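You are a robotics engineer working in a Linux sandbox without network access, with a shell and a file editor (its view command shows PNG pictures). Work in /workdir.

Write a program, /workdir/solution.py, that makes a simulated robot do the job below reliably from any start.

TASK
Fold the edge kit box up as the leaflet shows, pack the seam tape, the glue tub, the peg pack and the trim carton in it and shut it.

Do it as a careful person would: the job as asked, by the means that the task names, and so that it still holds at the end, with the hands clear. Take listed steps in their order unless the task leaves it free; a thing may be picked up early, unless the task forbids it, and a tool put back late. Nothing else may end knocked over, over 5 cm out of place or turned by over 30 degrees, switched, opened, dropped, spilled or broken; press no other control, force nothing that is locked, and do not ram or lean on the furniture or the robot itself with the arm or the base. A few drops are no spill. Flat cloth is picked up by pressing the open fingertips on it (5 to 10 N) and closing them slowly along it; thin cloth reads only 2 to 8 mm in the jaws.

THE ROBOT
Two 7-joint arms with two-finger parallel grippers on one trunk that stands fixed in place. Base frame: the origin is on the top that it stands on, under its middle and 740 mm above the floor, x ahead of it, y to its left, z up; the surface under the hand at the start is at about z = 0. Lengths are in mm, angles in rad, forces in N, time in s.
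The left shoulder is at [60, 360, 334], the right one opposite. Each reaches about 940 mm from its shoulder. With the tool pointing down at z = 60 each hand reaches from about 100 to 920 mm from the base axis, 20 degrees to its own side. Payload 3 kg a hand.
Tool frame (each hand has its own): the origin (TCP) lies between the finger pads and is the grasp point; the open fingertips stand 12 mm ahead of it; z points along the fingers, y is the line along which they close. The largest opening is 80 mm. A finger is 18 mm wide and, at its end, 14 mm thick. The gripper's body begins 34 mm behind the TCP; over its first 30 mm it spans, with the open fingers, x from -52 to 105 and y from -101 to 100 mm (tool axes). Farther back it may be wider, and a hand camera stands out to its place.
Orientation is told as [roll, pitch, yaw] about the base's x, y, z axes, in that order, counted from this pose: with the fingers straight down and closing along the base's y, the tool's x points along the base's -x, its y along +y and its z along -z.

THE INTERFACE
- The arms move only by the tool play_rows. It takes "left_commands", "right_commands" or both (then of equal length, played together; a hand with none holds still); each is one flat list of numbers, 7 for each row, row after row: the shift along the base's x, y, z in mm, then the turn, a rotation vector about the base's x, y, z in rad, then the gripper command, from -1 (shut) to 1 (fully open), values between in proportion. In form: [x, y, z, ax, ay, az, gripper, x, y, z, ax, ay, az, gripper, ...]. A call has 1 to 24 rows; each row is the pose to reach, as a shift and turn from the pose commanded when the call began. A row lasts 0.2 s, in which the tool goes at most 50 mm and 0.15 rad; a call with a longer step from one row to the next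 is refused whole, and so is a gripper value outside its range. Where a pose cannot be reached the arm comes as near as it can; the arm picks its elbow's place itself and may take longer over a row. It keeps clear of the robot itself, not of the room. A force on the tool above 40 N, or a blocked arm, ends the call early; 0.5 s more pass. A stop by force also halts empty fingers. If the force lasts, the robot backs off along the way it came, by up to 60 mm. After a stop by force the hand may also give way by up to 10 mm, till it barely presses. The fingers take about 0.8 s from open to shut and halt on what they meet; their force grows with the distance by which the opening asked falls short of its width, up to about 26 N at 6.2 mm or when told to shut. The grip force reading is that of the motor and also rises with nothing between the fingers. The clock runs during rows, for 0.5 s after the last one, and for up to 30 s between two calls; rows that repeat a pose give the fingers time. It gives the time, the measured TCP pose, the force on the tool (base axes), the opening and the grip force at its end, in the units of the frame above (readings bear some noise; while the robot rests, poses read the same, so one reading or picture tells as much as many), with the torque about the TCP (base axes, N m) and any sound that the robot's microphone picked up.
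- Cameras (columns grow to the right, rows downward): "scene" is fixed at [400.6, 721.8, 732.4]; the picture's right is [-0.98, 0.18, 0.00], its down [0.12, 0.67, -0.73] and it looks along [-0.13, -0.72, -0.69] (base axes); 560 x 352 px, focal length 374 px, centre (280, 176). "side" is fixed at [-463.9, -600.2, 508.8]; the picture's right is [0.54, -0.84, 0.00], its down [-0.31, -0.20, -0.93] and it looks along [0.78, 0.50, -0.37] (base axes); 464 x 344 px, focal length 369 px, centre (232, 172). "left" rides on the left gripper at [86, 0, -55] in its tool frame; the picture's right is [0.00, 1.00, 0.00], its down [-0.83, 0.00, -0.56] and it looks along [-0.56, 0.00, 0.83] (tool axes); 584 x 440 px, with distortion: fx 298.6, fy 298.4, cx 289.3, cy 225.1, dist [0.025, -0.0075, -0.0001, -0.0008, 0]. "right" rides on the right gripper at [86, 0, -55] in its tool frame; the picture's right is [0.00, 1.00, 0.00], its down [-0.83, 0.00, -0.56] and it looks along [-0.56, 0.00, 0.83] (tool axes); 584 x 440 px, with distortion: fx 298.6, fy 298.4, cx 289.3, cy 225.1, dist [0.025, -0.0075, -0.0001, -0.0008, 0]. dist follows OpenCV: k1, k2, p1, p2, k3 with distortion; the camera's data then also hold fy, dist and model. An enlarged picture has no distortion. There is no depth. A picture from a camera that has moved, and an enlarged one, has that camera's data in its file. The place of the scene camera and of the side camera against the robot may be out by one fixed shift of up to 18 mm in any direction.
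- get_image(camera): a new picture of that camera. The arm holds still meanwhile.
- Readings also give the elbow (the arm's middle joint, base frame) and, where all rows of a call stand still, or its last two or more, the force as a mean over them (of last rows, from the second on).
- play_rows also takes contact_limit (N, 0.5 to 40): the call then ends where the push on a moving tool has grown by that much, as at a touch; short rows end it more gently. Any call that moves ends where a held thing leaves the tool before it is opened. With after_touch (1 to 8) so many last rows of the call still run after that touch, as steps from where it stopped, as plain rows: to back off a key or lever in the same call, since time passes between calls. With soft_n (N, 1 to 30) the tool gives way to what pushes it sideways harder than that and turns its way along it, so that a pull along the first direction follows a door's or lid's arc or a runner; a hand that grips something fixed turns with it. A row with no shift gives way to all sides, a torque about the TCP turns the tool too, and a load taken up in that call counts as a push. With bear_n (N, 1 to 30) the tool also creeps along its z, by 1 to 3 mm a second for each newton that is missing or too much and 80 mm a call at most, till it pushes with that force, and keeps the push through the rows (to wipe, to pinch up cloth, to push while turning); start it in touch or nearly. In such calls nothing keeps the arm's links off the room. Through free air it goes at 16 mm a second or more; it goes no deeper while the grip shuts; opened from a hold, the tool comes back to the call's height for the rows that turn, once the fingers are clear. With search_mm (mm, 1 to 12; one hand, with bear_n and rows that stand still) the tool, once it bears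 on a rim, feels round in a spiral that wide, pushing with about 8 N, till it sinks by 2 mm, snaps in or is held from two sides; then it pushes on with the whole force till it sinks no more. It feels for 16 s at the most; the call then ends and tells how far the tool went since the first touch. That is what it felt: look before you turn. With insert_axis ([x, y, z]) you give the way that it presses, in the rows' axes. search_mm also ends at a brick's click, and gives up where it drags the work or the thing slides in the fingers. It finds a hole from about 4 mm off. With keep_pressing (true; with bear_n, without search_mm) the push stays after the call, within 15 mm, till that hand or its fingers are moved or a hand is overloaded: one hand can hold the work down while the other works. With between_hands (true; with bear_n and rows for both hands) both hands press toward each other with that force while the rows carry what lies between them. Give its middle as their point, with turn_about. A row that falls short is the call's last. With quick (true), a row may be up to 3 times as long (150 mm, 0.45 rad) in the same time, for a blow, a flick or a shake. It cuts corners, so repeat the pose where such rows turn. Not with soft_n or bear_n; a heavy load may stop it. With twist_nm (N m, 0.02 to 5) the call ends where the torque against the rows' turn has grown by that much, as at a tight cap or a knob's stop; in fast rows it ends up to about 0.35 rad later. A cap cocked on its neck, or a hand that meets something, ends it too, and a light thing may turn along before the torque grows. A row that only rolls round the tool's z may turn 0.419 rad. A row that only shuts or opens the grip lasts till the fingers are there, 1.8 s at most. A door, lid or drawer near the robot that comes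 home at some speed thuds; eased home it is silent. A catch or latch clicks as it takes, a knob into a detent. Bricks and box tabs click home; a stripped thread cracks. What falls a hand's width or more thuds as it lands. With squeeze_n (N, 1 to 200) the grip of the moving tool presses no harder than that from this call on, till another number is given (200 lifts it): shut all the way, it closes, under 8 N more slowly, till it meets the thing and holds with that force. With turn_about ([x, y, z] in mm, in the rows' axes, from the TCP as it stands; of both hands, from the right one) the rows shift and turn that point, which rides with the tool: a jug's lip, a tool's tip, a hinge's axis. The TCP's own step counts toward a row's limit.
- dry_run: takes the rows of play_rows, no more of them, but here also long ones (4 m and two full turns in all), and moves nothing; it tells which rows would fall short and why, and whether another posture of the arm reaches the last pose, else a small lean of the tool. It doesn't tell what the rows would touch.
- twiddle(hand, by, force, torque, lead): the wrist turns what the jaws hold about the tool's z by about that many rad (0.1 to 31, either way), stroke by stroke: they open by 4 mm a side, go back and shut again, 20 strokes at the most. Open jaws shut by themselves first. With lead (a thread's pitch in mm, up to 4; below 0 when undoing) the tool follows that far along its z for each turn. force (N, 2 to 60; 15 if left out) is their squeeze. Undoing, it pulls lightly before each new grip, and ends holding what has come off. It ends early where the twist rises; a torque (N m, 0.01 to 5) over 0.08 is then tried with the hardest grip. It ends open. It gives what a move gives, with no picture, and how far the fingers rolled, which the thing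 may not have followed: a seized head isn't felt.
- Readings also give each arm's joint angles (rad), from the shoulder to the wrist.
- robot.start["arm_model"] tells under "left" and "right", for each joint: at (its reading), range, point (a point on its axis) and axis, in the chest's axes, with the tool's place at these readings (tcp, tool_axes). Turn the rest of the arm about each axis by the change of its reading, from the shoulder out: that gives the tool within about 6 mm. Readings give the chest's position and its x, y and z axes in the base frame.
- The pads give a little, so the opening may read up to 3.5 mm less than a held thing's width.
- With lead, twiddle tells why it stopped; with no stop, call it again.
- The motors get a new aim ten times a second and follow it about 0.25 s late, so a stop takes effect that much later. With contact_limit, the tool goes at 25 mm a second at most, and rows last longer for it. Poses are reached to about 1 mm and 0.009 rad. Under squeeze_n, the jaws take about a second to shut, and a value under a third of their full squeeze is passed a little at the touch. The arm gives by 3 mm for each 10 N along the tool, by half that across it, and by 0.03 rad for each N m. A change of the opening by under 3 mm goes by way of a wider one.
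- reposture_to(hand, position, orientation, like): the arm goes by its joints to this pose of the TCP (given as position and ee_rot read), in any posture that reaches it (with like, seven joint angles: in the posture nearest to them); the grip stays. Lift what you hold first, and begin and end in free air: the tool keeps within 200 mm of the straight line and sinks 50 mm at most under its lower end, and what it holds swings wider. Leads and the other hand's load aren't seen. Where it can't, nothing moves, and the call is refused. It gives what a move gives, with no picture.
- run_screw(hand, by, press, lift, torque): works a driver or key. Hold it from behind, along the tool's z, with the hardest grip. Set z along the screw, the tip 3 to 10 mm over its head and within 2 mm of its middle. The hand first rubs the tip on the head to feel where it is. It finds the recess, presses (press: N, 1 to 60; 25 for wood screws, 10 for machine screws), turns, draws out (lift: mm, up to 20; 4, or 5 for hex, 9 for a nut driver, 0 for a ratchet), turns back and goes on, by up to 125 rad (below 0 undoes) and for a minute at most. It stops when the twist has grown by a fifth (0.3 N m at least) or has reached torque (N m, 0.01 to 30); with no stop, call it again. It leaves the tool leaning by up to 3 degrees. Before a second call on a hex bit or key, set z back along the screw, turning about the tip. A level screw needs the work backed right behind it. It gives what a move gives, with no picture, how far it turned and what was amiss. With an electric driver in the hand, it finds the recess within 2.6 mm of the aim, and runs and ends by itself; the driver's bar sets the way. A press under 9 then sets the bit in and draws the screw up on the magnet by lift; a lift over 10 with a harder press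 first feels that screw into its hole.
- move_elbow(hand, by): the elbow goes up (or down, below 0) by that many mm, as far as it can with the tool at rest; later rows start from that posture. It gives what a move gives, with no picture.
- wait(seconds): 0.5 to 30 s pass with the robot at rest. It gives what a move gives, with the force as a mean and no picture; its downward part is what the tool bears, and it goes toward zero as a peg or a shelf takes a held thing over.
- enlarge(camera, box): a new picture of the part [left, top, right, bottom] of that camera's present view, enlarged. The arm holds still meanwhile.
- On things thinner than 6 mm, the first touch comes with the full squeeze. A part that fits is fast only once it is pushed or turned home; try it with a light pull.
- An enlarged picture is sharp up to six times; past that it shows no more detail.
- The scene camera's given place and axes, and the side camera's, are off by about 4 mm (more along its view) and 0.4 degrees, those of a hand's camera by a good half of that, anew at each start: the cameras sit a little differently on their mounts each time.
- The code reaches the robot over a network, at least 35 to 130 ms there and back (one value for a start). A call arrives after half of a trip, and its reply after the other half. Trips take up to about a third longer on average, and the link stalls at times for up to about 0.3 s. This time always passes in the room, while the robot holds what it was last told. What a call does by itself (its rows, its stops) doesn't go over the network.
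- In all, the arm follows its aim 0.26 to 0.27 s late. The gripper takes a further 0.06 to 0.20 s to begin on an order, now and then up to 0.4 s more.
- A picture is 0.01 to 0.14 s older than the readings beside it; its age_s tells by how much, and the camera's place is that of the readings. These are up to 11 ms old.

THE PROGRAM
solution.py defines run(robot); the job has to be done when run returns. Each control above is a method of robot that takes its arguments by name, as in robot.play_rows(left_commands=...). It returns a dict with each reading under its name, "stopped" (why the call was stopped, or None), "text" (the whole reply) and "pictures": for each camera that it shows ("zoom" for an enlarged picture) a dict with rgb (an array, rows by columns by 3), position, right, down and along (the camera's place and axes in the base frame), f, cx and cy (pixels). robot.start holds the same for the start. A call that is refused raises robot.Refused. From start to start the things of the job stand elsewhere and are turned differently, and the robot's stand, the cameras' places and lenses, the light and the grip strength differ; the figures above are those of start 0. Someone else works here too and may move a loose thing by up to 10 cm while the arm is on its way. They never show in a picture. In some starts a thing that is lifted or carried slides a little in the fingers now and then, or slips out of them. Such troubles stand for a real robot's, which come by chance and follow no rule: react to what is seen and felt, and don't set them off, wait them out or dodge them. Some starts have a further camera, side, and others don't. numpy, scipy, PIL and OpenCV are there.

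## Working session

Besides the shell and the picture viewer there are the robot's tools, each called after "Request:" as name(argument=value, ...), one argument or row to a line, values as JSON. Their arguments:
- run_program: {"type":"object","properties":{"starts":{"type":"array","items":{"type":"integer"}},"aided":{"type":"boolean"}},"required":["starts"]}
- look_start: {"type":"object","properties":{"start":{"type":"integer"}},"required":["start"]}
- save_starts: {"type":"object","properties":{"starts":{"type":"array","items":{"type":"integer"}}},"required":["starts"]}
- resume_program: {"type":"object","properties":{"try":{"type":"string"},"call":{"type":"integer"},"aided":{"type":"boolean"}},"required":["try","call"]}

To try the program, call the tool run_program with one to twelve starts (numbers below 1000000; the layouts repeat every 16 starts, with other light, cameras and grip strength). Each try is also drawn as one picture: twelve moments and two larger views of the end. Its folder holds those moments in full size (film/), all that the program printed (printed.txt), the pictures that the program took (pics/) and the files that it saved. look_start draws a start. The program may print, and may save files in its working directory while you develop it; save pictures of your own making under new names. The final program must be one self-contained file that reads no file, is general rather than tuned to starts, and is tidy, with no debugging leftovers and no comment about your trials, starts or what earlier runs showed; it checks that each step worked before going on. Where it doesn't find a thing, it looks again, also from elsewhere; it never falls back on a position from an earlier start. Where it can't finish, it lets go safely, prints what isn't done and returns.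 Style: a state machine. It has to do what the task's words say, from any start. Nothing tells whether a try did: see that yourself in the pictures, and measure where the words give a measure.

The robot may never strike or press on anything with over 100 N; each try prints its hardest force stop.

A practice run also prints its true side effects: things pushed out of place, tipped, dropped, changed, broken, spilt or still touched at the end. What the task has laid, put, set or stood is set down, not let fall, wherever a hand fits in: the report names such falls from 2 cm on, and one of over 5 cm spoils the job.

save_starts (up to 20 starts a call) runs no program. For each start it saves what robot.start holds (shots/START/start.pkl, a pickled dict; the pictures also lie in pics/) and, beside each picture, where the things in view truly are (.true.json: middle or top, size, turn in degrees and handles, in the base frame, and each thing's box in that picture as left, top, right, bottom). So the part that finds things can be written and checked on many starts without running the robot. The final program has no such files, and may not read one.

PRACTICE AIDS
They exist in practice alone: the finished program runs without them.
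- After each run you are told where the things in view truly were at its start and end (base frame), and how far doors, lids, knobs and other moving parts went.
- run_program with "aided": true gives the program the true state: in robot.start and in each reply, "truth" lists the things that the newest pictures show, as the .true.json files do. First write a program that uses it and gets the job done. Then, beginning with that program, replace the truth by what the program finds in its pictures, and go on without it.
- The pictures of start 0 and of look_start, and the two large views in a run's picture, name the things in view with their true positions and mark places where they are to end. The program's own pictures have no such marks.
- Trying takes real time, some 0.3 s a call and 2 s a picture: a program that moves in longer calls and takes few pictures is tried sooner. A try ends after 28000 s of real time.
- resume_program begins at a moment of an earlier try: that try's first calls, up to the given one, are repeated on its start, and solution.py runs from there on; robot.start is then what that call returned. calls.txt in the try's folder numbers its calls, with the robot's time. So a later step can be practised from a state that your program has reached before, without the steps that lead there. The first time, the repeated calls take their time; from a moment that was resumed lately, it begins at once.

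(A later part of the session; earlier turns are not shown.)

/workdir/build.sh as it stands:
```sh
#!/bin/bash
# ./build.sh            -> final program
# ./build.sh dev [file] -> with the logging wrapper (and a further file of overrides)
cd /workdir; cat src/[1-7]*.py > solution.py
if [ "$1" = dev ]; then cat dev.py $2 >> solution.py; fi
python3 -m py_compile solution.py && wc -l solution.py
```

Request:
resume_program(
  try="080_start1011",
  call=81,
  aided=true,
)

```text
start 1011: the program ran to its end; ended at 351 s after 184 calls; force stops 9, the hardest at 40 N; side effects: none; picture: runs/085_start1011/film.png
truly, at the start (base frame, mm): edge kit box middle [210.0, 135.0, 2.0], turned 2.0 degrees; seam tape middle [400.0, -66.0, 10.0], turned -66.0 degrees; edge kit box inside top [210.0, 136.0, 3.0], turned 2.0 degrees; glue tub middle [193.0, -132.0, 12.0], turned -114.0 degrees; peg pack middle [88.0, -177.0, 11.0], turned -46.0 degrees; trim carton middle [286.0, -130.0, 10.0], turned 150.0 degrees; box leaflet middle [596.0, 262.0, 133.0], turned -84.0 degrees; fabric bolt middle [464.0, -380.0, 20.0], turned -89.0 degrees; edge kit box right side middle [321.0, 139.0, 2.0], turned to 0.0 degrees (shut 90.0, open 0.0); edge kit box right back ear middle [318.0, 244.0, 2.0], turned to 0.0 degrees (shut 90.0, open 0.0); edge kit box right front ear middle [325.0, 31.0, 2.0], turned to -0.0 degrees (shut 90.0, open 0.0); edge kit box right lid wing middle [304.0, 349.0, 2.0], turned to 0.0 degrees (shut 90.0, open 0.0); edge kit box back wall middle [207.0, 241.0, 2.0], turned to -0.0 degrees (shut 90.0, open 0.0); edge kit box front wall middle [214.0, 29.0, 2.0], turned to -0.0 degrees (shut 90.0, open 0.0)
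truly, at the end (base frame, mm): edge kit box middle [210.0, 135.0, 2.0], turned 2.0 degrees; seam tape middle [460.0, -270.0, 10.0], turned -66.0 degrees; edge kit box inside top [210.0, 136.0, 3.0], turned 2.0 degrees; glue tub middle [496.0, -170.0, 12.0], turned -114.0 degrees; peg pack middle [103.0, -176.0, 11.0], turned -45.0 degrees; trim carton middle [540.0, -242.0, 10.0], turned 91.0 degrees; edge kit box inner wall middle [216.0, -27.0, 2.0], turned to 0.0 degrees (shut 90.0, open 0.0); edge kit box left front ear middle [103.0, 24.0, 2.0], turned to -0.0 degrees (shut 90.0, open 0.0); edge kit box wall top middle [215.0, 1.0, 2.0], turned to -0.0 degrees (shut 90.0, open 0.0); edge kit box front wall middle [214.0, 29.0, 2.0], turned to -0.0 degrees (shut 90.0, open 0.0); edge kit box right front ear middle [325.0, 31.0, 2.0], turned to -0.0 degrees (shut 90.0, open 0.0); edge kit box left side middle [99.0, 131.0, 2.0], turned to 0.0 degrees (shut 90.0, open 0.0); edge kit box right lid wing middle [304.0, 349.0, 2.0], turned to 0.0 degrees (shut 90.0, open 0.0); box leaflet middle [596.0, 262.0, 133.0], turned -84.0 degrees; edge kit box right side middle [321.0, 139.0, 2.0], turned to 0.0 degrees (shut 90.0, open 0.0); edge kit box lid flap middle [200.0, 438.0, 2.0], turned to 0.0 degrees (shut 90.0, open 0.0)
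truly, parts that move: edge kit box right side turns from 90 (shut) to 0 (open) degrees: 0 at the start, 0 to 0 on the way, 0 at the end; edge kit box right back ear turns from 90 (shut) to 0 (open) degrees: 0 at the start, 0 to 0 on the way, 0 at the end; edge kit box right front ear turns from 90 (shut) to 0 (open) degrees: -0 at the start, -0 to -0 on the way, -0 at the end; edge kit box right lid wing turns from 90 (shut) to 0 (open) degrees: 0 at the start, 0 to 0 on the way, 0 at the end; edge kit box back wall turns from 90 (shut) to 0 (open) degrees: -0 at the start, -0 to -0 on the way, -0 at the end; edge kit box front wall turns from 90 (shut) to 0 (open) degrees: -0 at the start, -0 to -0 on the way, -0 at the end; edge kit box inner wall turns from 90 (shut) to 0 (open) degrees: 0 at the start, 0 to 0 on the way, 0 at the end; edge kit box left front ear turns from 90 (shut) to 0 (open) degrees: -0 at the start, -0 to -0 on the way, -0 at the end
-10 7 4 ['50>20mm/0deg F0 row 7 ', '50>3mm/0deg F-0 row 3 ', '50>26mm/0deg F-0 row 9 ', '-50>49mm/0deg F6', '50>45mm/0deg F7', '-50>49mm/0deg F6']
-10 4 4 ['50>21mm/-1deg F-0 row 11', '50>28mm/0deg F6', '-50>37mm/1deg F5', '50>14mm/0deg F1 row 9 ', '50>35mm/-1deg F1', '-50>0mm/0deg F-0 row 4 ']
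-10 7 2.5 ['-50>49mm/0deg F5', '50>47mm/0deg F6', '-50>49mm/1deg F5', '50>48mm/0deg F12', '-50>51mm/0deg F6', '50>0mm/0deg F1 row 4 ']
-10 10 4 ['50>1mm/0deg F1 row 5 ', '50>46mm/0deg F12', '-50>50mm/1deg F10', '50>19mm/0deg F0 row 7 ', '50>48mm/0deg F12', '-50>49mm/0deg F11']
```

```bash
cd /workdir && ./build.sh && cmp solution.py tmp/solution_080.py && echo same && wc -l solution.py src/* && ls
```

```text
1857 solution.py
same
  1857 solution.py
   221 src/10_geometry.py
   264 src/20_vision.py
   234 src/30_motion.py
   122 src/40_bench.py
   479 src/50_folding.py
   447 src/60_packing.py
    90 src/70_job.py
  3714 total
G.sh
L.sh
L2.sh
Q.py
R.py
RL.sh
S.sh
V.sh
__pycache__
armsim.py
base.py
build.sh
dev.py
e.py
e1.py
e2.py
fake.py
fake2.py
fk.sh
kin.py
lib_img.py
mk.sh
mont.py
opt.py
pics
plan.py
runs
shots
solution.py
src
start0
steps.py
tmp
```

```bash
cd /workdir && cat src/60_packing.py
```

```text
# ---------------------------------------------------------------- handling the items

WORK_AREA = ((40, 160), (100, -120), (183, -275), (360, -290), (392, -260), (445, -130), (440, 60), (390, 300))
PARKING = (350, -420, 0)
OPEN_TABLE = (300, -180, 0)
LEAST_ROOM = 10       # with less room at the shoulder the arm twists aside
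LANE = 365.0          # up to this x a hand may turn freely
GRIP_HEIGHT = 7.5     # of the fingertips over an item's foot
ITEM_SQUEEZE = 14
CARRY_HEIGHT = 32     # of an item's foot, which passes over the other items
OVER_THE_WALL = 62
GATE = (60, -165)     # where an item is lifted over the front wall, in the box frame
ACROSS = BASE.tool(90)
LEANS = (14, 22, 26, 30, 36, 42, 47, 52)
Held = namedtuple('Held', 'item size')


def in_lane(pose):
    return moved(pose, (min(0.0, LANE - pose.p[0]), 0, 0))


def hover(grip):
    """The pose from which the hand looks at an item."""
    return raised(backed_off(grip, 65), 45)


def descent(grip):
    """The pose from which the hand feels its way down to the grip."""
    return backed_off(raised(grip, 12), 16 / -grip.R[2, 2])


def in_work_area(item, place, margin):
    area = np.float32(WORK_AREA)
    return max(cv2.pointPolygonTest(area, (x, y), True) for x, y, _ in footprint(item, place)) > -margin


def span(item, place, R):
    """The item's size along the line on which the fingers close."""
    return item.length if abs(R[:, 1] @ place.Q[:, 0]) > 0.7 else item.width


def item_grip(item, place, R, foot=0.0):
    """The pose in which the open fingers stand round the item. A hand that leans far has to grip higher."""
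    height = GRIP_HEIGHT + 4 + np.interp(math.degrees(math.acos(min(1.0, -R[2, 2]))), (40, 52), (0, 4))
    return place.put((0, 0, foot + height), R, min(80, span(item, place, R) + 16), (0, 0, TIP - 4))


def item_top(item, place, R, way, foot=0.0):
    """The pose in which the shut fingers rest on the item; on a round one, on the side to which it is to go."""
    aside = way / np.linalg.norm(way) * (item.width + item.hole) / 4 * item.round
    return BASE.put(place.o + aside - (foot + item.height) * DOWN, R, 0)


def carried(grip, origin, place):
    """The grip, moved along with its item from one place to another."""
    return Pose(place.point(origin.local(grip.p)), place.Q @ origin.Q.T @ grip.R, grip.opening)


def lifted(grip):
    """The item is drawn out the way that the hand came, where nothing overhangs it."""
    return kept_off('right', backed_off(grip, CARRY_HEIGHT / -grip.R[2, 2]), 5)


def haul(start, grip):
    """The way on which the held item is carried to over the place where that grip sets it down."""
    return route('right', start, raised(grip, CARRY_HEIGHT, 0))


class Packer:
    """The steps in which the right hand moves the items: out of the way at first, and into the box later."""

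    def __init__(self, arms, bench):
        self.arms, self.bench, self.held, self.packed = arms, bench, None, set()
        self.misses = 0     # how many grips in a row did not come about

    # -- planning

    def others(self, item):
        return TABLE.draw(*(footprint(other, place) for other, place in self.bench.places.items() if other != item))

    def fixtures(self):
        """The mask of the box and of all that is not seen to be bare table, with a margin for what overhangs."""
        bench = self.bench
        return TABLE.grow(TABLE.draw(*plates(bench.box, bench.folds)) | 1 - cv2.medianBlur(bench.bare, 5), 20)

    def open_spots(self, item, taken):
        """The places, off the mask `taken`, with room round them for the item and the fingers."""
        room = np.ones(((item.width + 56) // 8 * 2 + 1, (item.length + 20) // 8 * 2 + 1), np.uint8)
        spots = TABLE.places()[cv2.dilate(taken | self.fixtures(), room) == 0]
        distance = np.linalg.norm(spots[:, :2] - SHOULDER['right'], axis=1)
        return spots[(distance > NEAREST_WRIST + 20) & (distance < 700) & (spots[:, 0] > 250) & (spots[:, 1] < -60)]

    def room(self, grip, space):
        """By how much the hand keeps off everything. `space` holds the distances from the low things on the table."""
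        tips = [(0, side * (grip.opening / 2 + 6), TIP) for side in (-1, 1)]
        points = grip.p + np.vstack([HAND_POINTS, tips]) @ grip.R.T
        return min(*map(self.bench.clearance, (grip, lifted(grip), hover(grip))),
                   *(TABLE.at(space, point) - 9 for point in points if point[2] < 30))

    def ranked(self, item, options):
        """Of poses at the item, each given with its effort, those that the arm has room for, the best first."""
        space, rated = TABLE.distances(self.others(item)), []
        for effort, pose in options:
            x, y, _ = wrist_place('right', pose)
            reach = shoulder_room('right', pose, backed_off(pose, CARRY_HEIGHT), hover(pose))
            if abs(wrap(yaw_of(pose.R) - math.degrees(math.atan2(y, x)) - 45)) < 150 and reach > LEAST_ROOM:
                gap = self.room(pose, space)
                ease = 2 * min(gap, 10) + 2.5 * min(reach, 18 + 8 * self.misses)
                if gap > 0:
                    rated.append((effort + 0.04 * abs(wrap(yaw_of(pose.R) - 90)) - ease, pose))
        return [pose for _, pose in sorted(rated, key=lambda option: option[0])]

    def grips(self, item, place, leans=(0,)):
        """The grips that could take the item from that place, the best first. The wrist leans away from the camera."""
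        holds = [(yaw, 0) for yaw in range(0, 360, 15 if item.round else 180)]
        if leans[0] and not item.round:
            holds += [(yaw, share * (item.length / 2 - 16)) for yaw in (0, 180) for share in (-1, -0.5, 0.5, 1)]
            holds += [(yaw, 0) for yaw in (90, 270) if item.length < 75]
        options = []
        for (yaw, offset), lean in product(holds, leans):
            grip = item_grip(item, place.child(offset, 0), place.tool(yaw, lean, yaw))
            options.append((lean + span(item, place, grip.R) + abs(offset) / 3, grip))
        return self.ranked(item, options)

    def parking_spot(self, item):
        spots = self.open_spots(item, TABLE.draw(WORK_AREA) | self.others(item))
        space = TABLE.distances(self.others(item))
        for x, y, _ in spots[np.argsort(np.linalg.norm(spots - PARKING, axis=1))]:
            place = Frame(x, y, 90)
            if not in_work_area(item, place, 24) and self.room(item_grip(item, place, ACROSS), space) > 8:
                return place
        raise Trouble(f'there is no room for the {item.name}')

    def handy_spot(self, item, grip):
        """The nearest spot at which that grip can put the item without turning it, and the upright hand can take it."""
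        origin, others = self.bench.places[item], self.others(item)
        spots, space = self.open_spots(item, TABLE.grow(others, 25)), TABLE.distances(others | 1 - self.bench.bare)
        for x, y, _ in spots[np.argsort(np.linalg.norm(spots - origin.o, axis=1))][:3000:2]:
            place = Frame(x, y, origin.yaw)
            if self.room(carried(grip, origin, place), space) > 10 and self.grips(item, place):
                return place
        return None

    def is_parked(self, item):
        place = self.bench.places[item]
        return not in_work_area(item, place, 14) and bool(self.grips(item, place))

    def approach(self, grip):
        """The way to where the hand looks at the item before it takes it."""
        x = hover(grip).p[0]
        gate = moved(hover(grip), (np.clip(x, 240, LANE) - x, 0, 60))
        return route('right', self.arms.aim['right'], kept_off('right', gate, 15)) + [hover(grip)]

    def can_follow(self, grip, *path):
        """Whether the hand can go to the grip, lift the item and carry it along the path."""
        path = self.approach(grip) + [descent(grip), grip, lifted(grip), *path]
        clearance = min(map(self.bench.clearance, self.arms.rows('right', path, 40, 15)))
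        return clearance > 0 and self.arms.reaches('right', path)

    # -- taking and setting down

    def spot(self, view, item, foot=0.0):
        """Find the item in the picture, about where it is thought to be. Tells whether it is seen."""
        known = self.bench.places[item]
        score, place = fit_item(view, item, known, foot)
        if score > 0.95:
            yaw = known.yaw if item.round else wrap(place.yaw, known.yaw, 180)
            self.bench.places[item] = Frame(*place.o[:2], yaw)
        return score > 0.95

    def look_at(self, item):
        if not self.spot(self.bench.view('right'), item):
            raise Trouble(f'the {item.name} is not where it was')
        return self.bench.places[item]

    def holds(self):
        return bool(self.held) and -6 < self.arms.width('right') - self.held.size < 3

    def check_held(self):
        if not self.holds():
            raise Trouble(f'the {self.held.item.name} is not between the fingers')

    def come_over(self, item, pose):
        """Look at the item from over that pose. Gives the pose set right, unless the item lies elsewhere by now."""
        known = self.bench.places[item]
        self.arms.move('right', *self.approach(pose))
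        place = self.look_at(item)
        if np.linalg.norm(place.o - known.o) < 15 and abs(place.yaw - known.yaw) < 15:
            return carried(pose, known, place)
        self.withdraw()
        return None

    def take(self, item, grip):
        """Grip the item and lift it. Gives the grip that holds it, if it came to that."""
        self.misses += 1
        grip = self.come_over(item, grip)
        if grip:
            self.grasp(item, grip)
            self.misses = 0
            self.convey(lifted(grip), step=10)
        return grip

    def drag(self, item, top, way):
        """Draw the item that way under the fingertips, which rest on it in the pose `top`."""
        arms, place = self.arms, self.bench.places[item]
        arms.move('right', backed_off(raised(top, 12), 16), raised(top, 12), step=20)
        if not arms.feel('right', raised(top, -6), 2, step=3):
            raise Trouble(f'the fingers missed the {item.name}')
        arms.bear('right', 4, 3)
        arms.shift('right', way, step=4, bear_n=4, insert_axis=DOWN.tolist())
        arms.shift('right', -20 * DOWN, step=10)
        self.bench.places[item] = Frame(*(place.o + way)[:2], place.yaw)

    def grasp(self, item, grip):
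        arms = self.arms
        arms.move('right', descent(grip))
        if arms.feel('right', grip, 4, step=4) and arms.pose('right').p[2] > grip.p[2] + 3:
            raise Trouble(f'a finger came down on something beside the {item.name}')
        arms.stay('right', 2, 0, squeeze_n=ITEM_SQUEEZE)
        self.held = Held(item, span(item, self.bench.places[item], grip.R))
        self.check_held()

    def convey(self, *path, step=25):
        self.arms.move('right', *[raised(pose, 0, 0) for pose in path], step=step, carrying=True)
        self.check_held()

    def lower(self, grip):
        """Lower the held item till it bears on something. Tells whether that was about at the pose `grip`.

        An item that hangs aslant touches early, and a firmer push sets it right.
        """
        if not all(self.arms.feel('right', raised(grip, 8, 0), force, step) for force, step in ((3, 5), (8, 2))):
            self.arms.move('right', raised(grip, -6, 0), contact_limit=2, step=1.5)
        return self.arms.pose('right').p[2] - grip.p[2] < 14

    def release(self, play):
        self.arms.stay('right', 3, min(80, self.held.size + play))
        self.held = None

    def withdraw(self):
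        self.arms.move('right', kept_off('right', raised(in_lane(self.arms.aim['right']), 70), 10))

    def set_down(self, place, grip, *path):
        """Carry the held item along the path and put it at that place, if the table turns out to be free there."""
        item = self.held.item
        self.convey(*path, raised(grip, CARRY_HEIGHT))
        if not self.lower(grip):
            self.convey(raised(grip, CARRY_HEIGHT), step=10)
            self.bench.bare &= 1 - TABLE.draw(footprint(item, place))
            return
        self.release(16)
        self.bench.places[item] = place
        self.arms.move('right', raised(grip, 30), hover(grip), step=20)
        self.look_at(item)
        self.withdraw()

    def put_aside(self):
        """Set down whatever the hand still holds, where it is."""
        if self.holds():
            self.arms.sync('right')
            self.lower(raised(self.arms.aim['right'], GRIP_HEIGHT + CARD - self.arms.tip('right')[2]))
            self.release(8)
        self.held = None

    # -- clearing the table

    def park(self):
        """Put the held item at a free spot outside the work area."""
        while self.held:
            place = self.parking_spot(self.held.item)
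            start, grip = in_lane(self.arms.aim['right']), item_grip(self.held.item, place, ACROSS)
            self.set_down(place, grip, start, *haul(start, in_lane(grip)))

    def fetch(self, item, grip, place):
        """Carry the item, without turning it, to that handier place, or to another if that one is not free."""
        grip, origin = self.take(item, grip), self.bench.places[item]
        while self.held:
            if not place:
                raise Trouble(f'there is no room for the {item.name}')
            place = Frame(*place.o[:2], origin.yaw)
            goal = carried(grip, origin, place)
            self.set_down(place, goal, *haul(self.arms.aim['right'], goal))
            place = self.held and self.handy_spot(item, grip)
        self.arms.home(['right'])

    def draw_out(self, item, top, way):
        """Drag an item that no grip takes a little way into the open."""
        top = self.come_over(item, top)
        if top:
            self.drag(item, top, way)
            self.arms.move('right', hover(moved(top, way)), step=20)
            self.look_at(item)
            self.withdraw()
            self.misses = 0
        self.arms.home(['right'])

    def get_at(self, items):
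        """Take up one of the items with the hand upright, or else fetch one with the hand leaning, or else drag one."""
        places = self.bench.places
        self.arms.travel(left=ASIDE['left'])
        for item in items:
            for grip in self.grips(item, places[item])[:8]:
                if self.can_follow(grip):
                    return self.take(item, grip)
        items = sorted(items, key=lambda item: -places[item].o[0])
        for item in items if self.misses < 3 else []:
            for grip in filter(self.can_follow, self.grips(item, places[item], LEANS)[:60]):
                place = self.handy_spot(item, grip)
                if place and self.can_follow(grip, *haul(lifted(grip), carried(grip, places[item], place))):
                    return self.fetch(item, grip, place)
        for item in items:
            way = OPEN_TABLE - places[item].o
            way *= 60 / np.linalg.norm(way)
            tops = [(lean, item_top(item, places[item], BASE.tool(yaw, lean, yaw), way))
                    for yaw, lean in product(range(0, 360, 15), LEANS)]
            for top in self.ranked(item, tops)[:60]:
                end = moved(top, way), hover(moved(top, way))
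                if shoulder_room('right', *end) > LEAST_ROOM and self.can_follow(top, *end):
                    return self.draw_out(item, top, way)
        self.misses = 0
        raise Trouble('the hand does not get at the ' + ' or the '.join(item.name for item in items))

    def clear_table(self):
        for _ in range(4 * len(ITEMS)):
            in_the_way = [item for item in ITEMS if not self.is_parked(item)]
            if not in_the_way:
                return self.bench.look()
            self.get_at(in_the_way)
            self.park()
        raise Trouble('the table is not clear')

    # -- packing

    def carry_in(self, item):
        """Take the item from the table, see how it sits in the fingers and lift it over the front wall."""
        arms, box = self.arms, self.bench.box
        for _ in range(3):
            if not self.held:
                self.get_at([item])
        if not self.held:
            raise Trouble(f'the {item.name} does not come within reach')
        start, gate = arms.aim['right'], box.child(*GATE, 90)
        before = item_grip(item, gate, box.tool(90), CARRY_HEIGHT)
        out = in_lane(moved(start, (0, min(0.0, before.p[1] - start.p[1]), 0)))
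        self.convey(out, *route('right', out, before))
        crept = held_offset(self.bench.view('right'), item, gate, CARRY_HEIGHT)
        self.convey(raised(before, OVER_THE_WALL - CARRY_HEIGHT), step=20)
        self.stow(item, crept if abs(crept) > 3 else 0)

    def stow(self, item, crept=0):
        """Set the held item down at its berth. It has crept that far along the box's y in the fingers."""
        arms, box = self.arms, self.bench.box
        goal = item_grip(item, box.child(item.berth[0], item.berth[1] - crept, 90), box.tool(90), CARD)
        self.bench.places[item] = box.child(*item.berth, 90)
        self.convey(raised(goal, OVER_THE_WALL - CARD), step=20)
        if not self.lower(goal):
            before = item_grip(item, box.child(*GATE, 90), box.tool(90), OVER_THE_WALL)
            self.convey(raised(goal, OVER_THE_WALL - CARD), before, step=15)
            self.park()
            raise Trouble(f'the {item.name} came down on something')
        self.release(8)
        arms.move('right', raised(goal, 32, arms.aim['right'].opening), step=8)

    def look_in(self, item):
        """Find the item in the box, and with it those that are packed already."""
        self.arms.rise(100, ['right'])
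        for station in ((0, 0, 170), (35, -30, 150), (10, 30, 195)):
            self.arms.travel(right=self.bench.box.put(station, self.bench.box.tool(90), 80))
            view = self.bench.view('right')
            if self.spot(view, item, CARD):
                for other in self.packed:
                    self.spot(view, other, CARD)
                return
        raise Trouble(f'the {item.name} is not seen in the box')

    def is_at_berth(self, item, distance, angle):
        box, place = self.bench.box, self.bench.places[item]
        turned = not item.round and abs(wrap(place.yaw - box.yaw - 90, 0, 180)) > angle
        return np.abs(box.local(place.o)[:2] - item.berth).max() < distance and not turned

    def grip_in_box(self, item):
        """A grip on the item where it lies in the box, if the fingers have room for one."""
        box, place, space = self.bench.box, self.bench.places[item], TABLE.distances(self.others(item))
        yaws = (90, 75, 105, 60, 120, 45, 135, 30, 150, 15, 0) if item.round else [wrap(place.yaw - box.yaw, 80, 180)]
        for yaw in yaws:
            grip = item_grip(item, place, box.tool(yaw), CARD)._replace(opening=item.width + 10)
            knuckles = [(x, s * (grip.opening / 2 + KNUCKLE), 0) for x in (-FINGER_HALF, FINGER_HALF) for s in (-1, 1)]
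            x, y, _ = box.local(grip.p + knuckles @ grip.R.T).T
            if np.abs(x).max() < 84 and np.abs(y).max() < 73 and self.room(grip, space) > 0:
                return grip
        return None

    def draw_in(self, item):
        """Drag the item off the walls, toward its berth."""
        box, place = self.bench.box, self.bench.places[item]
        x, y, _ = box.local(place.o)
        way = box.point((*item.berth, 0)) - place.o
        top = item_top(item, place, box.tool(90 if 73 - abs(y) < 84 - abs(x) else 0), box.o - place.o, CARD)
        self.arms.travel(right=raised(top, 50))
        self.drag(item, top, way * min(1.0, 28 / np.linalg.norm(way)))

    def stow_again(self, item):
        """Take up an item that lies amiss in the box and set it down anew, or else make room for the fingers."""
        grip = self.grip_in_box(item)
        if grip:
            self.arms.travel(right=raised(grip, 70))
            self.grasp(item, grip)
            self.convey(raised(grip, OVER_THE_WALL - CARD), step=10)
            self.stow(item)
        else:
            self.draw_in(item)
        self.look_in(item)

    def slide(self, item):
        """Push the item along the floor with the shut fingers, which have no room to set it down by a wall."""
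        def pusher(x, z):
            return box.put((x - way * (item.width / 2 + FINGER_THICK), y, z), box.tool(90), 0)

        arms, box, way = self.arms, self.bench.box, math.copysign(1, item.slide)
        start, y, _ = box.local(self.bench.places[item].o) - (8 * way, 0, 0)
        arms.shut('right')
        arms.move('right', pusher(start, 100), pusher(start, 42), step=20)
        if arms.feel('right', pusher(start, 11), 3, step=5):
            raise Trouble(f'a finger came down on the {item.name}')
        arms.feel('right', pusher(item.berth[0] + item.slide, 11), 4, step=4)
        arms.shift('right', -3 * way * box.Q[:, 0], step=3)
        self.bench.places[item] = box.child(item.berth[0] + item.slide, y, 90)
        self.look_in(item)

    def pack(self, item):
        """An item that is in the box beforehand may have fallen there, so it is set down anew."""
        fallen = self.bench.is_boxed(item)
        if not fallen:
            self.carry_in(item)
        self.look_in(item)
        for attempt in range(4):
            if fallen and attempt == 0 or not self.is_at_berth(item, 4.5 + attempt, 8):
                self.stow_again(item)
        if item.slide and self.is_at_berth(item, 12, 12):
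            self.slide(item)
        x, y, _ = self.bench.box.local(footprint(item, self.bench.places[item])).T
        if np.abs(x).max() > 81 or y.min() < -68 or y.max() > 80:
            raise Trouble(f'the {item.name} is in the way of the lid')
        self.packed.add(item)
        self.bench.look()
```

```bash
cd /workdir && cat src/30_motion.py src/70_job.py
```

```text
# ---------------------------------------------------------------- motion

SHOULDER = {'left': np.array([60.0, 360.0]), 'right': np.array([60.0, -360.0])}
HOME = {'left': Pose(np.array([310.0, 170.0, 260.0]), BASE.tool(-90), 80),
        'right': Pose(np.array([310.0, -170.0, 260.0]), BASE.tool(90), 80)}
ASIDE = {'left': Pose(np.array([400.0, 430.0, 330.0]), BASE.tool(-60), 80),
         'right': Pose(np.array([370.0, -560.0, 330.0]), BASE.tool(30), 80)}
SHOULDER_HEIGHT = 334
NEAREST_WRIST = 290   # the wrist gets no nearer than this to its own shoulder
CLEAR_HEIGHT = 90     # with its TCP this high a hand passes over the walls
ROWS_PER_CALL = 24
FULL_SQUEEZE = 200


def wrist_yaw(hand, pose):
    """The tool's yaw, counted within the range that the wrist can turn through at that place."""
    x, y = pose.p[:2] - SHOULDER[hand]
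    return wrap(yaw_of(pose.R), math.degrees(math.atan2(y, x)) + (45 if hand == 'right' else -45))


def wrist_place(hand, pose):
    return backed_off(pose, 215).p - (*SHOULDER[hand], SHOULDER_HEIGHT)


def shoulder_room(hand, *poses):
    """By how much the wrist, in the worst of the poses, is farther from its shoulder than it has to be."""
    return min(np.linalg.norm(wrist_place(hand, pose)) for pose in poses) - NEAREST_WRIST


def kept_off(hand, pose, room):
    """The pose, moved straight away from the shoulder if the wrist has less room than that."""
    x, y, z = wrist_place(hand, pose)
    lack = math.sqrt(max(0.0, (NEAREST_WRIST + room) ** 2 - z * z)) / math.hypot(x, y) - 1
    return moved(pose, max(0.0, lack) * np.array([x, y, 0.0]))


def route(hand, start, goal):
    """The way from one pose to another that leads round the shoulder and turns the wrist round its free side."""
    def features(pose):
        yaw = wrist_yaw(hand, pose)
        return [*pose.p, *rotvec(pose.R @ BASE.tool(yaw).T), yaw, min(15.0, shoulder_room(hand, pose))]

    way = [kept_off(hand, Pose(f[:3], Rotation.from_rotvec(f[3:6]).as_matrix() @ BASE.tool(f[6])), f[7])
           for f in np.linspace(features(start), features(goal), 7)[1:-1]]
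    return [raised(pose, 0, goal.opening) for pose in way] + [goal]


def hand_gap(a, b):
    """How far two hands, taken as clusters of balls, keep off each other."""
    centres, radii = [pose.p + HAND_BALLS[:, :3] @ pose.R.T for pose in (a, b)], HAND_BALLS[:, 3]
    return (np.linalg.norm(centres[0][:, None] - centres[1], axis=2) - radii[:, None] - radii).min()


def same(a, b):
    return np.linalg.norm(a.p - b.p) < 3 and np.linalg.norm(a.R - b.R) < 0.03 and b.opening in (None, a.opening)


class Arms:
    """Plays paths of poses and keeps track of the pose that each hand was last told to take."""

    def __init__(self, robot):
        self.robot, self.reply = robot, robot.start
        self.aim = {hand: self.pose(hand) for hand in HANDS}

    def call(self, control, **arguments):
        try:
            return getattr(self.robot, control)(**arguments)
        except self.robot.Refused as refusal:
            raise Trouble(f'{control} was refused: {refusal}') from None

    def pose(self, hand):
        R = Rotation.from_euler('xyz', self.reply[hand + '_ee_rot']).as_matrix() @ TOOL_DOWN
        return Pose(np.array(self.reply[hand + '_position'], float), R, self.width(hand))

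    def tip(self, hand):
        pose = self.pose(hand)
        return pose.p + TIP * pose.R[:, 2]

    def width(self, hand):
        return self.reply[hand + '_grip_width']

    def force(self, hand):
        return np.array(self.reply.get(hand + '_mean force', self.reply[hand + '_force']), float)

    def sync(self, hand):
        self.aim[hand] = self.pose(hand)._replace(opening=self.aim[hand].opening)

    def keys(self, hand, path):
        """The present aim and the path, with the opening filled in where a pose leaves it as it is."""
        keys = [self.aim[hand]]
        for pose in path:
            keys.append(pose if pose.opening is not None else pose._replace(opening=keys[-1].opening))
        return keys

    def rows(self, hand, path, step, spin):
        """Poses along the path, at most `step` mm and `spin` degrees apart, and closer at both ends."""
        keys = self.keys(hand, path)
        legs = [(b.p - a.p, rotvec(b.R @ a.R.T)) for a, b in zip(keys, keys[1:])]
        spans = [max(np.linalg.norm(shift) / step, math.degrees(np.linalg.norm(twist)) / spin) for shift, twist in legs]
        spans = [span if span > 1e-6 else 1.0 for span in spans]
        ends, slowest = np.cumsum(spans), min(1.0, 5 / step)
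        rows, done, pace = [], 0.0, 0.0
        while done < ends[-1] - 1e-6:
            pace = min(1.0, pace + max(slowest, 0.34), max(slowest, 0.4 * (ends[-1] - done)))
            done = min(ends[-1], done + pace)
            k = int(np.searchsorted(ends, done - 1e-9))
            part = 1 - (ends[k] - done) / spans[k]
            R = Rotation.from_rotvec(part * legs[k][1]).as_matrix() @ keys[k].R
            rows.append(Pose(keys[k].p + part * legs[k][0], R, keys[k + 1].opening))
        return rows

    def commands(self, hand, rows):
        aim = self.aim[hand]
        return [float(value) for row in rows
                for value in (*(row.p - aim.p), *rotvec(row.R @ aim.R.T), np.clip(row.opening / 40 - 1, -1, 1))]

    def play(self, paths, step=35.0, spin=7.5, carrying=False, **options):
        """Follow a path with one hand or both. Tells whether a touch ended the move; other stops are trouble.

        Card that slides out from between the fingers matters only when the hand is carrying it.
        """
        paths = {hand: self.rows(hand, path, step, spin) for hand, path in paths.items()}
        length = max(map(len, paths.values()))
        for done in range(0, length, ROWS_PER_CALL):
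            numbers = range(done, min(length, done + ROWS_PER_CALL))
            batch = {hand: [rows[min(k, len(rows) - 1)] for k in numbers] for hand, rows in paths.items()}
            self.reply = self.call('play_rows', **options,
                                   **{hand + '_commands': self.commands(hand, rows) for hand, rows in batch.items()})
            stop, short = self.reply['stopped'], 'out of reach' in self.reply['text']
            for hand, rows in batch.items():
                self.aim[hand] = rows[-1]
                astray = np.linalg.norm(self.pose(hand).p - rows[-1].p) > 2.5 > np.linalg.norm(self.force(hand))
                if stop or short or astray or 'bear_n' in options:
                    self.sync(hand)
            if stop and 'as much as was asked' in stop:
                return True
            if short or stop and 'arm near the' in stop:
                raise OutOfReach('a pose is out of reach')
            if stop and (carrying or 'left the tool' not in stop):
                raise Trouble(stop)
            if stop:
                row = re.search(r'row (\d+)', stop)
                done += int(row.group(1)) - 1 if row else len(numbers)
                rest = {hand: rows[done:] or rows[-1:] for hand, rows in paths.items()}
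                return self.play(rest, step, spin, **options)
        return False

    def move(self, hand, *path, **options):
        return self.play({hand: path}, **options)

    def shift(self, hand, by, **options):
        return self.move(hand, moved(self.aim[hand], by), **options)

    def stay(self, hand, rows, opening=None, **options):
        self.move(hand, *[raised(self.aim[hand], 0, opening)] * rows, step=1, **options)

    def shut(self, hand):
        self.stay(hand, 1, 0, squeeze_n=FULL_SQUEEZE)

    def feel(self, hand, goal, force, step):
        """Go toward the goal. Tells whether something is in the way, which has to stop the hand twice at one place."""
        stops = []
        while self.move(hand, goal, contact_limit=force, step=step):
            stops.append(self.pose(hand).p)
            if len(stops) > 1 and np.linalg.norm(stops[-1] - stops[-2]) < 2.5:
                return True
        return False

    def settle(self, hand, pose, step):
        """Go to a pose in free air and take out what the arm misses it by."""
        self.move(hand, pose, step=step)
        for _ in range(2):
            if np.linalg.norm(self.pose(hand).p - pose.p) > 0.25:
                self.sync(hand)
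                self.move(hand, pose, step=2)

    def bear(self, hand, force, rows, **options):
        """Press down with that force. Card that gives with a jolt may stop the hand once."""
        press = partial(self.stay, hand, rows, bear_n=force, insert_axis=DOWN.tolist(), **options)
        try:
            press()
        except Trouble:
            press()

    def wait(self, seconds):
        self.reply = self.call('wait', seconds=seconds)

    def reaches(self, hand, path):
        reply = self.call('dry_run', **{hand + '_commands': self.commands(hand, self.keys(hand, path)[1:])})
        return f'{hand} hand would fall short' not in reply

    def roam(self, paths, step):
        """Follow paths through free air, unless the hands would meet on them."""
        ways = [self.rows(hand, paths.get(hand, [self.aim[hand]]), step, 7.5) for hand in HANDS]
        gaps = [hand_gap(*(way[min(k, len(way) - 1)] for way in ways)) for k in range(max(map(len, ways)))]
        if min(gaps) < min(3, gaps[0] - 2):
            raise OutOfReach('the hands would meet')
        if paths:
            self.play(paths, step)

    def rise(self, height, hands=HANDS):
        """Up, till the TCP is at least that high."""
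        paths = {}
        for hand in hands:
            self.sync(hand)
            lack = height - self.aim[hand].p[2]
            if lack > 1:
                paths[hand] = [kept_off(hand, raised(self.aim[hand], lack * k / 3), 0) for k in (1, 2, 3)]
        self.roam(paths, 20)

    def travel(self, **goals):
        goals = {hand: goal for hand, goal in goals.items() if not same(self.aim[hand], goal)}
        self.roam({hand: route(hand, self.aim[hand], goal) for hand, goal in goals.items()}, 35)

    def home(self, hands=HANDS):
        """The hands high over the work, with the elbows in their plain posture."""
        for group in [hands] + [[hand] for hand in hands] * 2:
            with suppress(OutOfReach):
                self.rise(120, group)
            with suppress(OutOfReach):
                self.travel(**{hand: HOME[hand] for hand in group if self.aim[hand].p[2] > CLEAR_HEIGHT})
        for hand in hands:
            joints = self.reply[hand + '_joint angles']
            if abs(joints[2]) > 0.05 or abs(joints[4]) > 0.08 or not same(self.aim[hand], HOME[hand]):
                if self.aim[hand].p[2] < CLEAR_HEIGHT:
                    raise OutOfReach(f'the {hand} hand does not get clear of the work')
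                x, y = HOME[hand].p[:2] - SHOULDER[hand]
                bearing = SIDE[hand] * math.atan2(y, x)
                self.reply = self.call('reposture_to', hand=hand, position=HOME[hand].p.tolist(),
                                       orientation=[0.0, 0.0, SIDE[hand] * math.pi / 2],
                                       like=[bearing, -0.3, 0.0, 2.6, 0.0, 0.8, bearing - math.pi / 2])
            self.sync(hand)


# ---------------------------------------------------------------- the state machine

TRIES = 10


class Job:
    """Runs the states in turn. A state acts, checks what it did and raises Trouble if that is not right."""

    def __init__(self, robot):
        self.arms = Arms(robot)
        self.bench = Bench(self.arms)
        self.folder, self.packer = folder, packer = Folder(self.arms, self.bench), Packer(self.arms, self.bench)
        self.states = {
            'find everything': self.bench.survey,
            'clear the table': packer.clear_table,
            'fold up the left side': partial(folder.fold_side, 'left'),
            'fold up the right side': partial(folder.fold_side, 'right'),
            'turn in the right front ear': partial(folder.fold_front_ear, 'right'),
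            'turn in the left front ear': partial(folder.fold_front_ear, 'left'),
            'roll and lock the front wall': folder.fold_front,
            'turn in the back ears': folder.fold_back_ears,
            'crease the flap': folder.fold_flap,
            'crease the left wing': partial(folder.fold_wing, 'left'),
            'crease the right wing': partial(folder.fold_wing, 'right'),
            'lift the lid': folder.lift_lid,
            'raise the back wall': folder.raise_back_wall,
            **{'pack the ' + item.name: partial(self.pack, item) for item in ITEMS},
            'shut the lid': folder.shut_lid,
        }
        self.state = next(iter(self.states))

    def pack(self, item):
        self.folder.bring(PACK_AT)
        self.packer.pack(item)

    def let_go(self):
        """Set down what is held, open the fingers and draw the hands back."""
        arms = self.arms
        with suppress(OutOfReach):
            self.packer.put_aside()
        for hand in HANDS:
            arms.sync(hand)
            if arms.aim[hand].opening == 0 and arms.width(hand) > 0.8:
                with suppress(OutOfReach):
                    arms.stay(hand, 3, min(80, arms.width(hand) + 20))
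        for hand in HANDS:
            if arms.tip(hand)[2] < 170:
                clear = raised(arms.aim[hand], 12)
                with suppress(OutOfReach):
                    arms.roam({hand: [clear, kept_off(hand, backed_off(clear, 30), 0)]}, 8)
        arms.home()

    def recover(self):
        self.let_go()
        if self.state == 'find everything':
            return
        if self.state.startswith(('clear', 'pack')):
            self.bench.find_items(self.bench.tour(), [item for item in ITEMS if item not in self.packer.packed])
        self.bench.look()

    def remaining(self):
        names = list(self.states)
        return names[names.index(self.state):]

    def run(self):
        failures = 0
        while self.state:
            try:
                if failures:
                    self.recover()
                self.states[self.state]()
            except Trouble as trouble:
                failures += 1
                print(f'Could not {self.state}: {trouble}.')
                if failures == TRIES:
                    return self.give_up()
            else:
                self.state, failures = next(iter(self.remaining()[1:]), None), 0
        print('The box is folded, packed and shut.')

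    def give_up(self):
        try:
            self.let_go()
        except Trouble as trouble:
            print(f'Could not draw the hands back: {trouble}.')
        print('Not done: ' + ', '.join(self.remaining()) + '.')


def run(robot):
    Job(robot).run()
```

```bash
cd /workdir && ls -t tmp/*.py | head -12; cat build.sh; cat R.py; echo ------; cat $(ls -t tmp/*.py | head -1)
```

```text
tmp/cov2.py
tmp/endsheet.py
tmp/solution_080.py
tmp/cov.py
tmp/t_inbox.py
tmp/inbox.py
tmp/t_shut2.py
tmp/t_shut.py
tmp/show.py
tmp/o9.py
tmp/gr.py
tmp/ed6.py
#!/bin/bash
# ./build.sh            -> final program
# ./build.sh dev [file] -> with the logging wrapper (and a further file of overrides)
cd /workdir; cat src/[1-7]*.py > solution.py
if [ "$1" = dev ]; then cat dev.py $2 >> solution.py; fi
python3 -m py_compile solution.py && wc -l solution.py
"""R.py RUN START 'state name' [occurrence] [extra override lines...] : build a dev program that resumes there"""
import sys,pickle,zlib,base64,subprocess
run,start,state=sys.argv[1:4]; k=int(sys.argv[4]) if len(sys.argv)>4 else 0
s=[x for x in pickle.load(open(f'/workdir/runs/{run}_start{start}/snaps.pkl','rb')) if x['state']==state][k]
open('/workdir/tmp/o2.py','w').write(f"TRIES = 2\nRESUME_ = {base64.b64encode(zlib.compress(pickle.dumps(s)))!r}\n"+'\n'.join(sys.argv[5:])+'\n')
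subprocess.run(['/workdir/build.sh','dev','tmp/o2.py']); print('call',s['n'],'t',s['t'])
------
exec(open('/workdir/tmp/cov.py').read().split('xs=range')[0])
def drag(item,place,sign):
    way = OPEN_TABLE - place.o; way *= 60/np.linalg.norm(way)
    aside=sign*way/60*(item.width+item.hole)/4
    tops=[(lean,BASE.put(place.o+aside-item.height*DOWN,BASE.tool(yaw,lean,yaw),0)) for yaw,lean in product(range(0,360,15),LEANS)]
    return any(shoulder_room('right',moved(t,way),hover(moved(t,way)))>LEAST_ROOM for t in p.ranked(item,tops)[:60])
xs=range(-40,201,20); ys=range(-60,-321,-20)
for item,yaws in((ITEMS[0],[0]),(ITEMS[2],[0,45,90,135])):
    rows=[[] for y in ys]
    for yaw in yaws:
        for k,y in enumerate(ys):
            s=''
            for x in xs:
                pl=Frame(x,y,yaw); fp=footprint(item,pl)
                if min(np.linalg.norm(fp[:,:2]-c,axis=1).min()-r for *c,r,h in MAST + ARM_FEET if h<150)<8 or min(np.linalg.norm(pl.o[:2]-c)-r for *c,r,h in MAST + ARM_FEET if h<150)<25: s+=' '; continue
                r=best(item,pl); s+= '.' if r is not None else 't' if drag(item,pl,-1) else 'c' if drag(item,pl,item.round) else 'X'
            rows[k].append(s)
    print(item.name,yaws,'x from -40 by 20')
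    for y,r in zip(ys,rows): print(f'{y:5d}',' | '.join(r))
```

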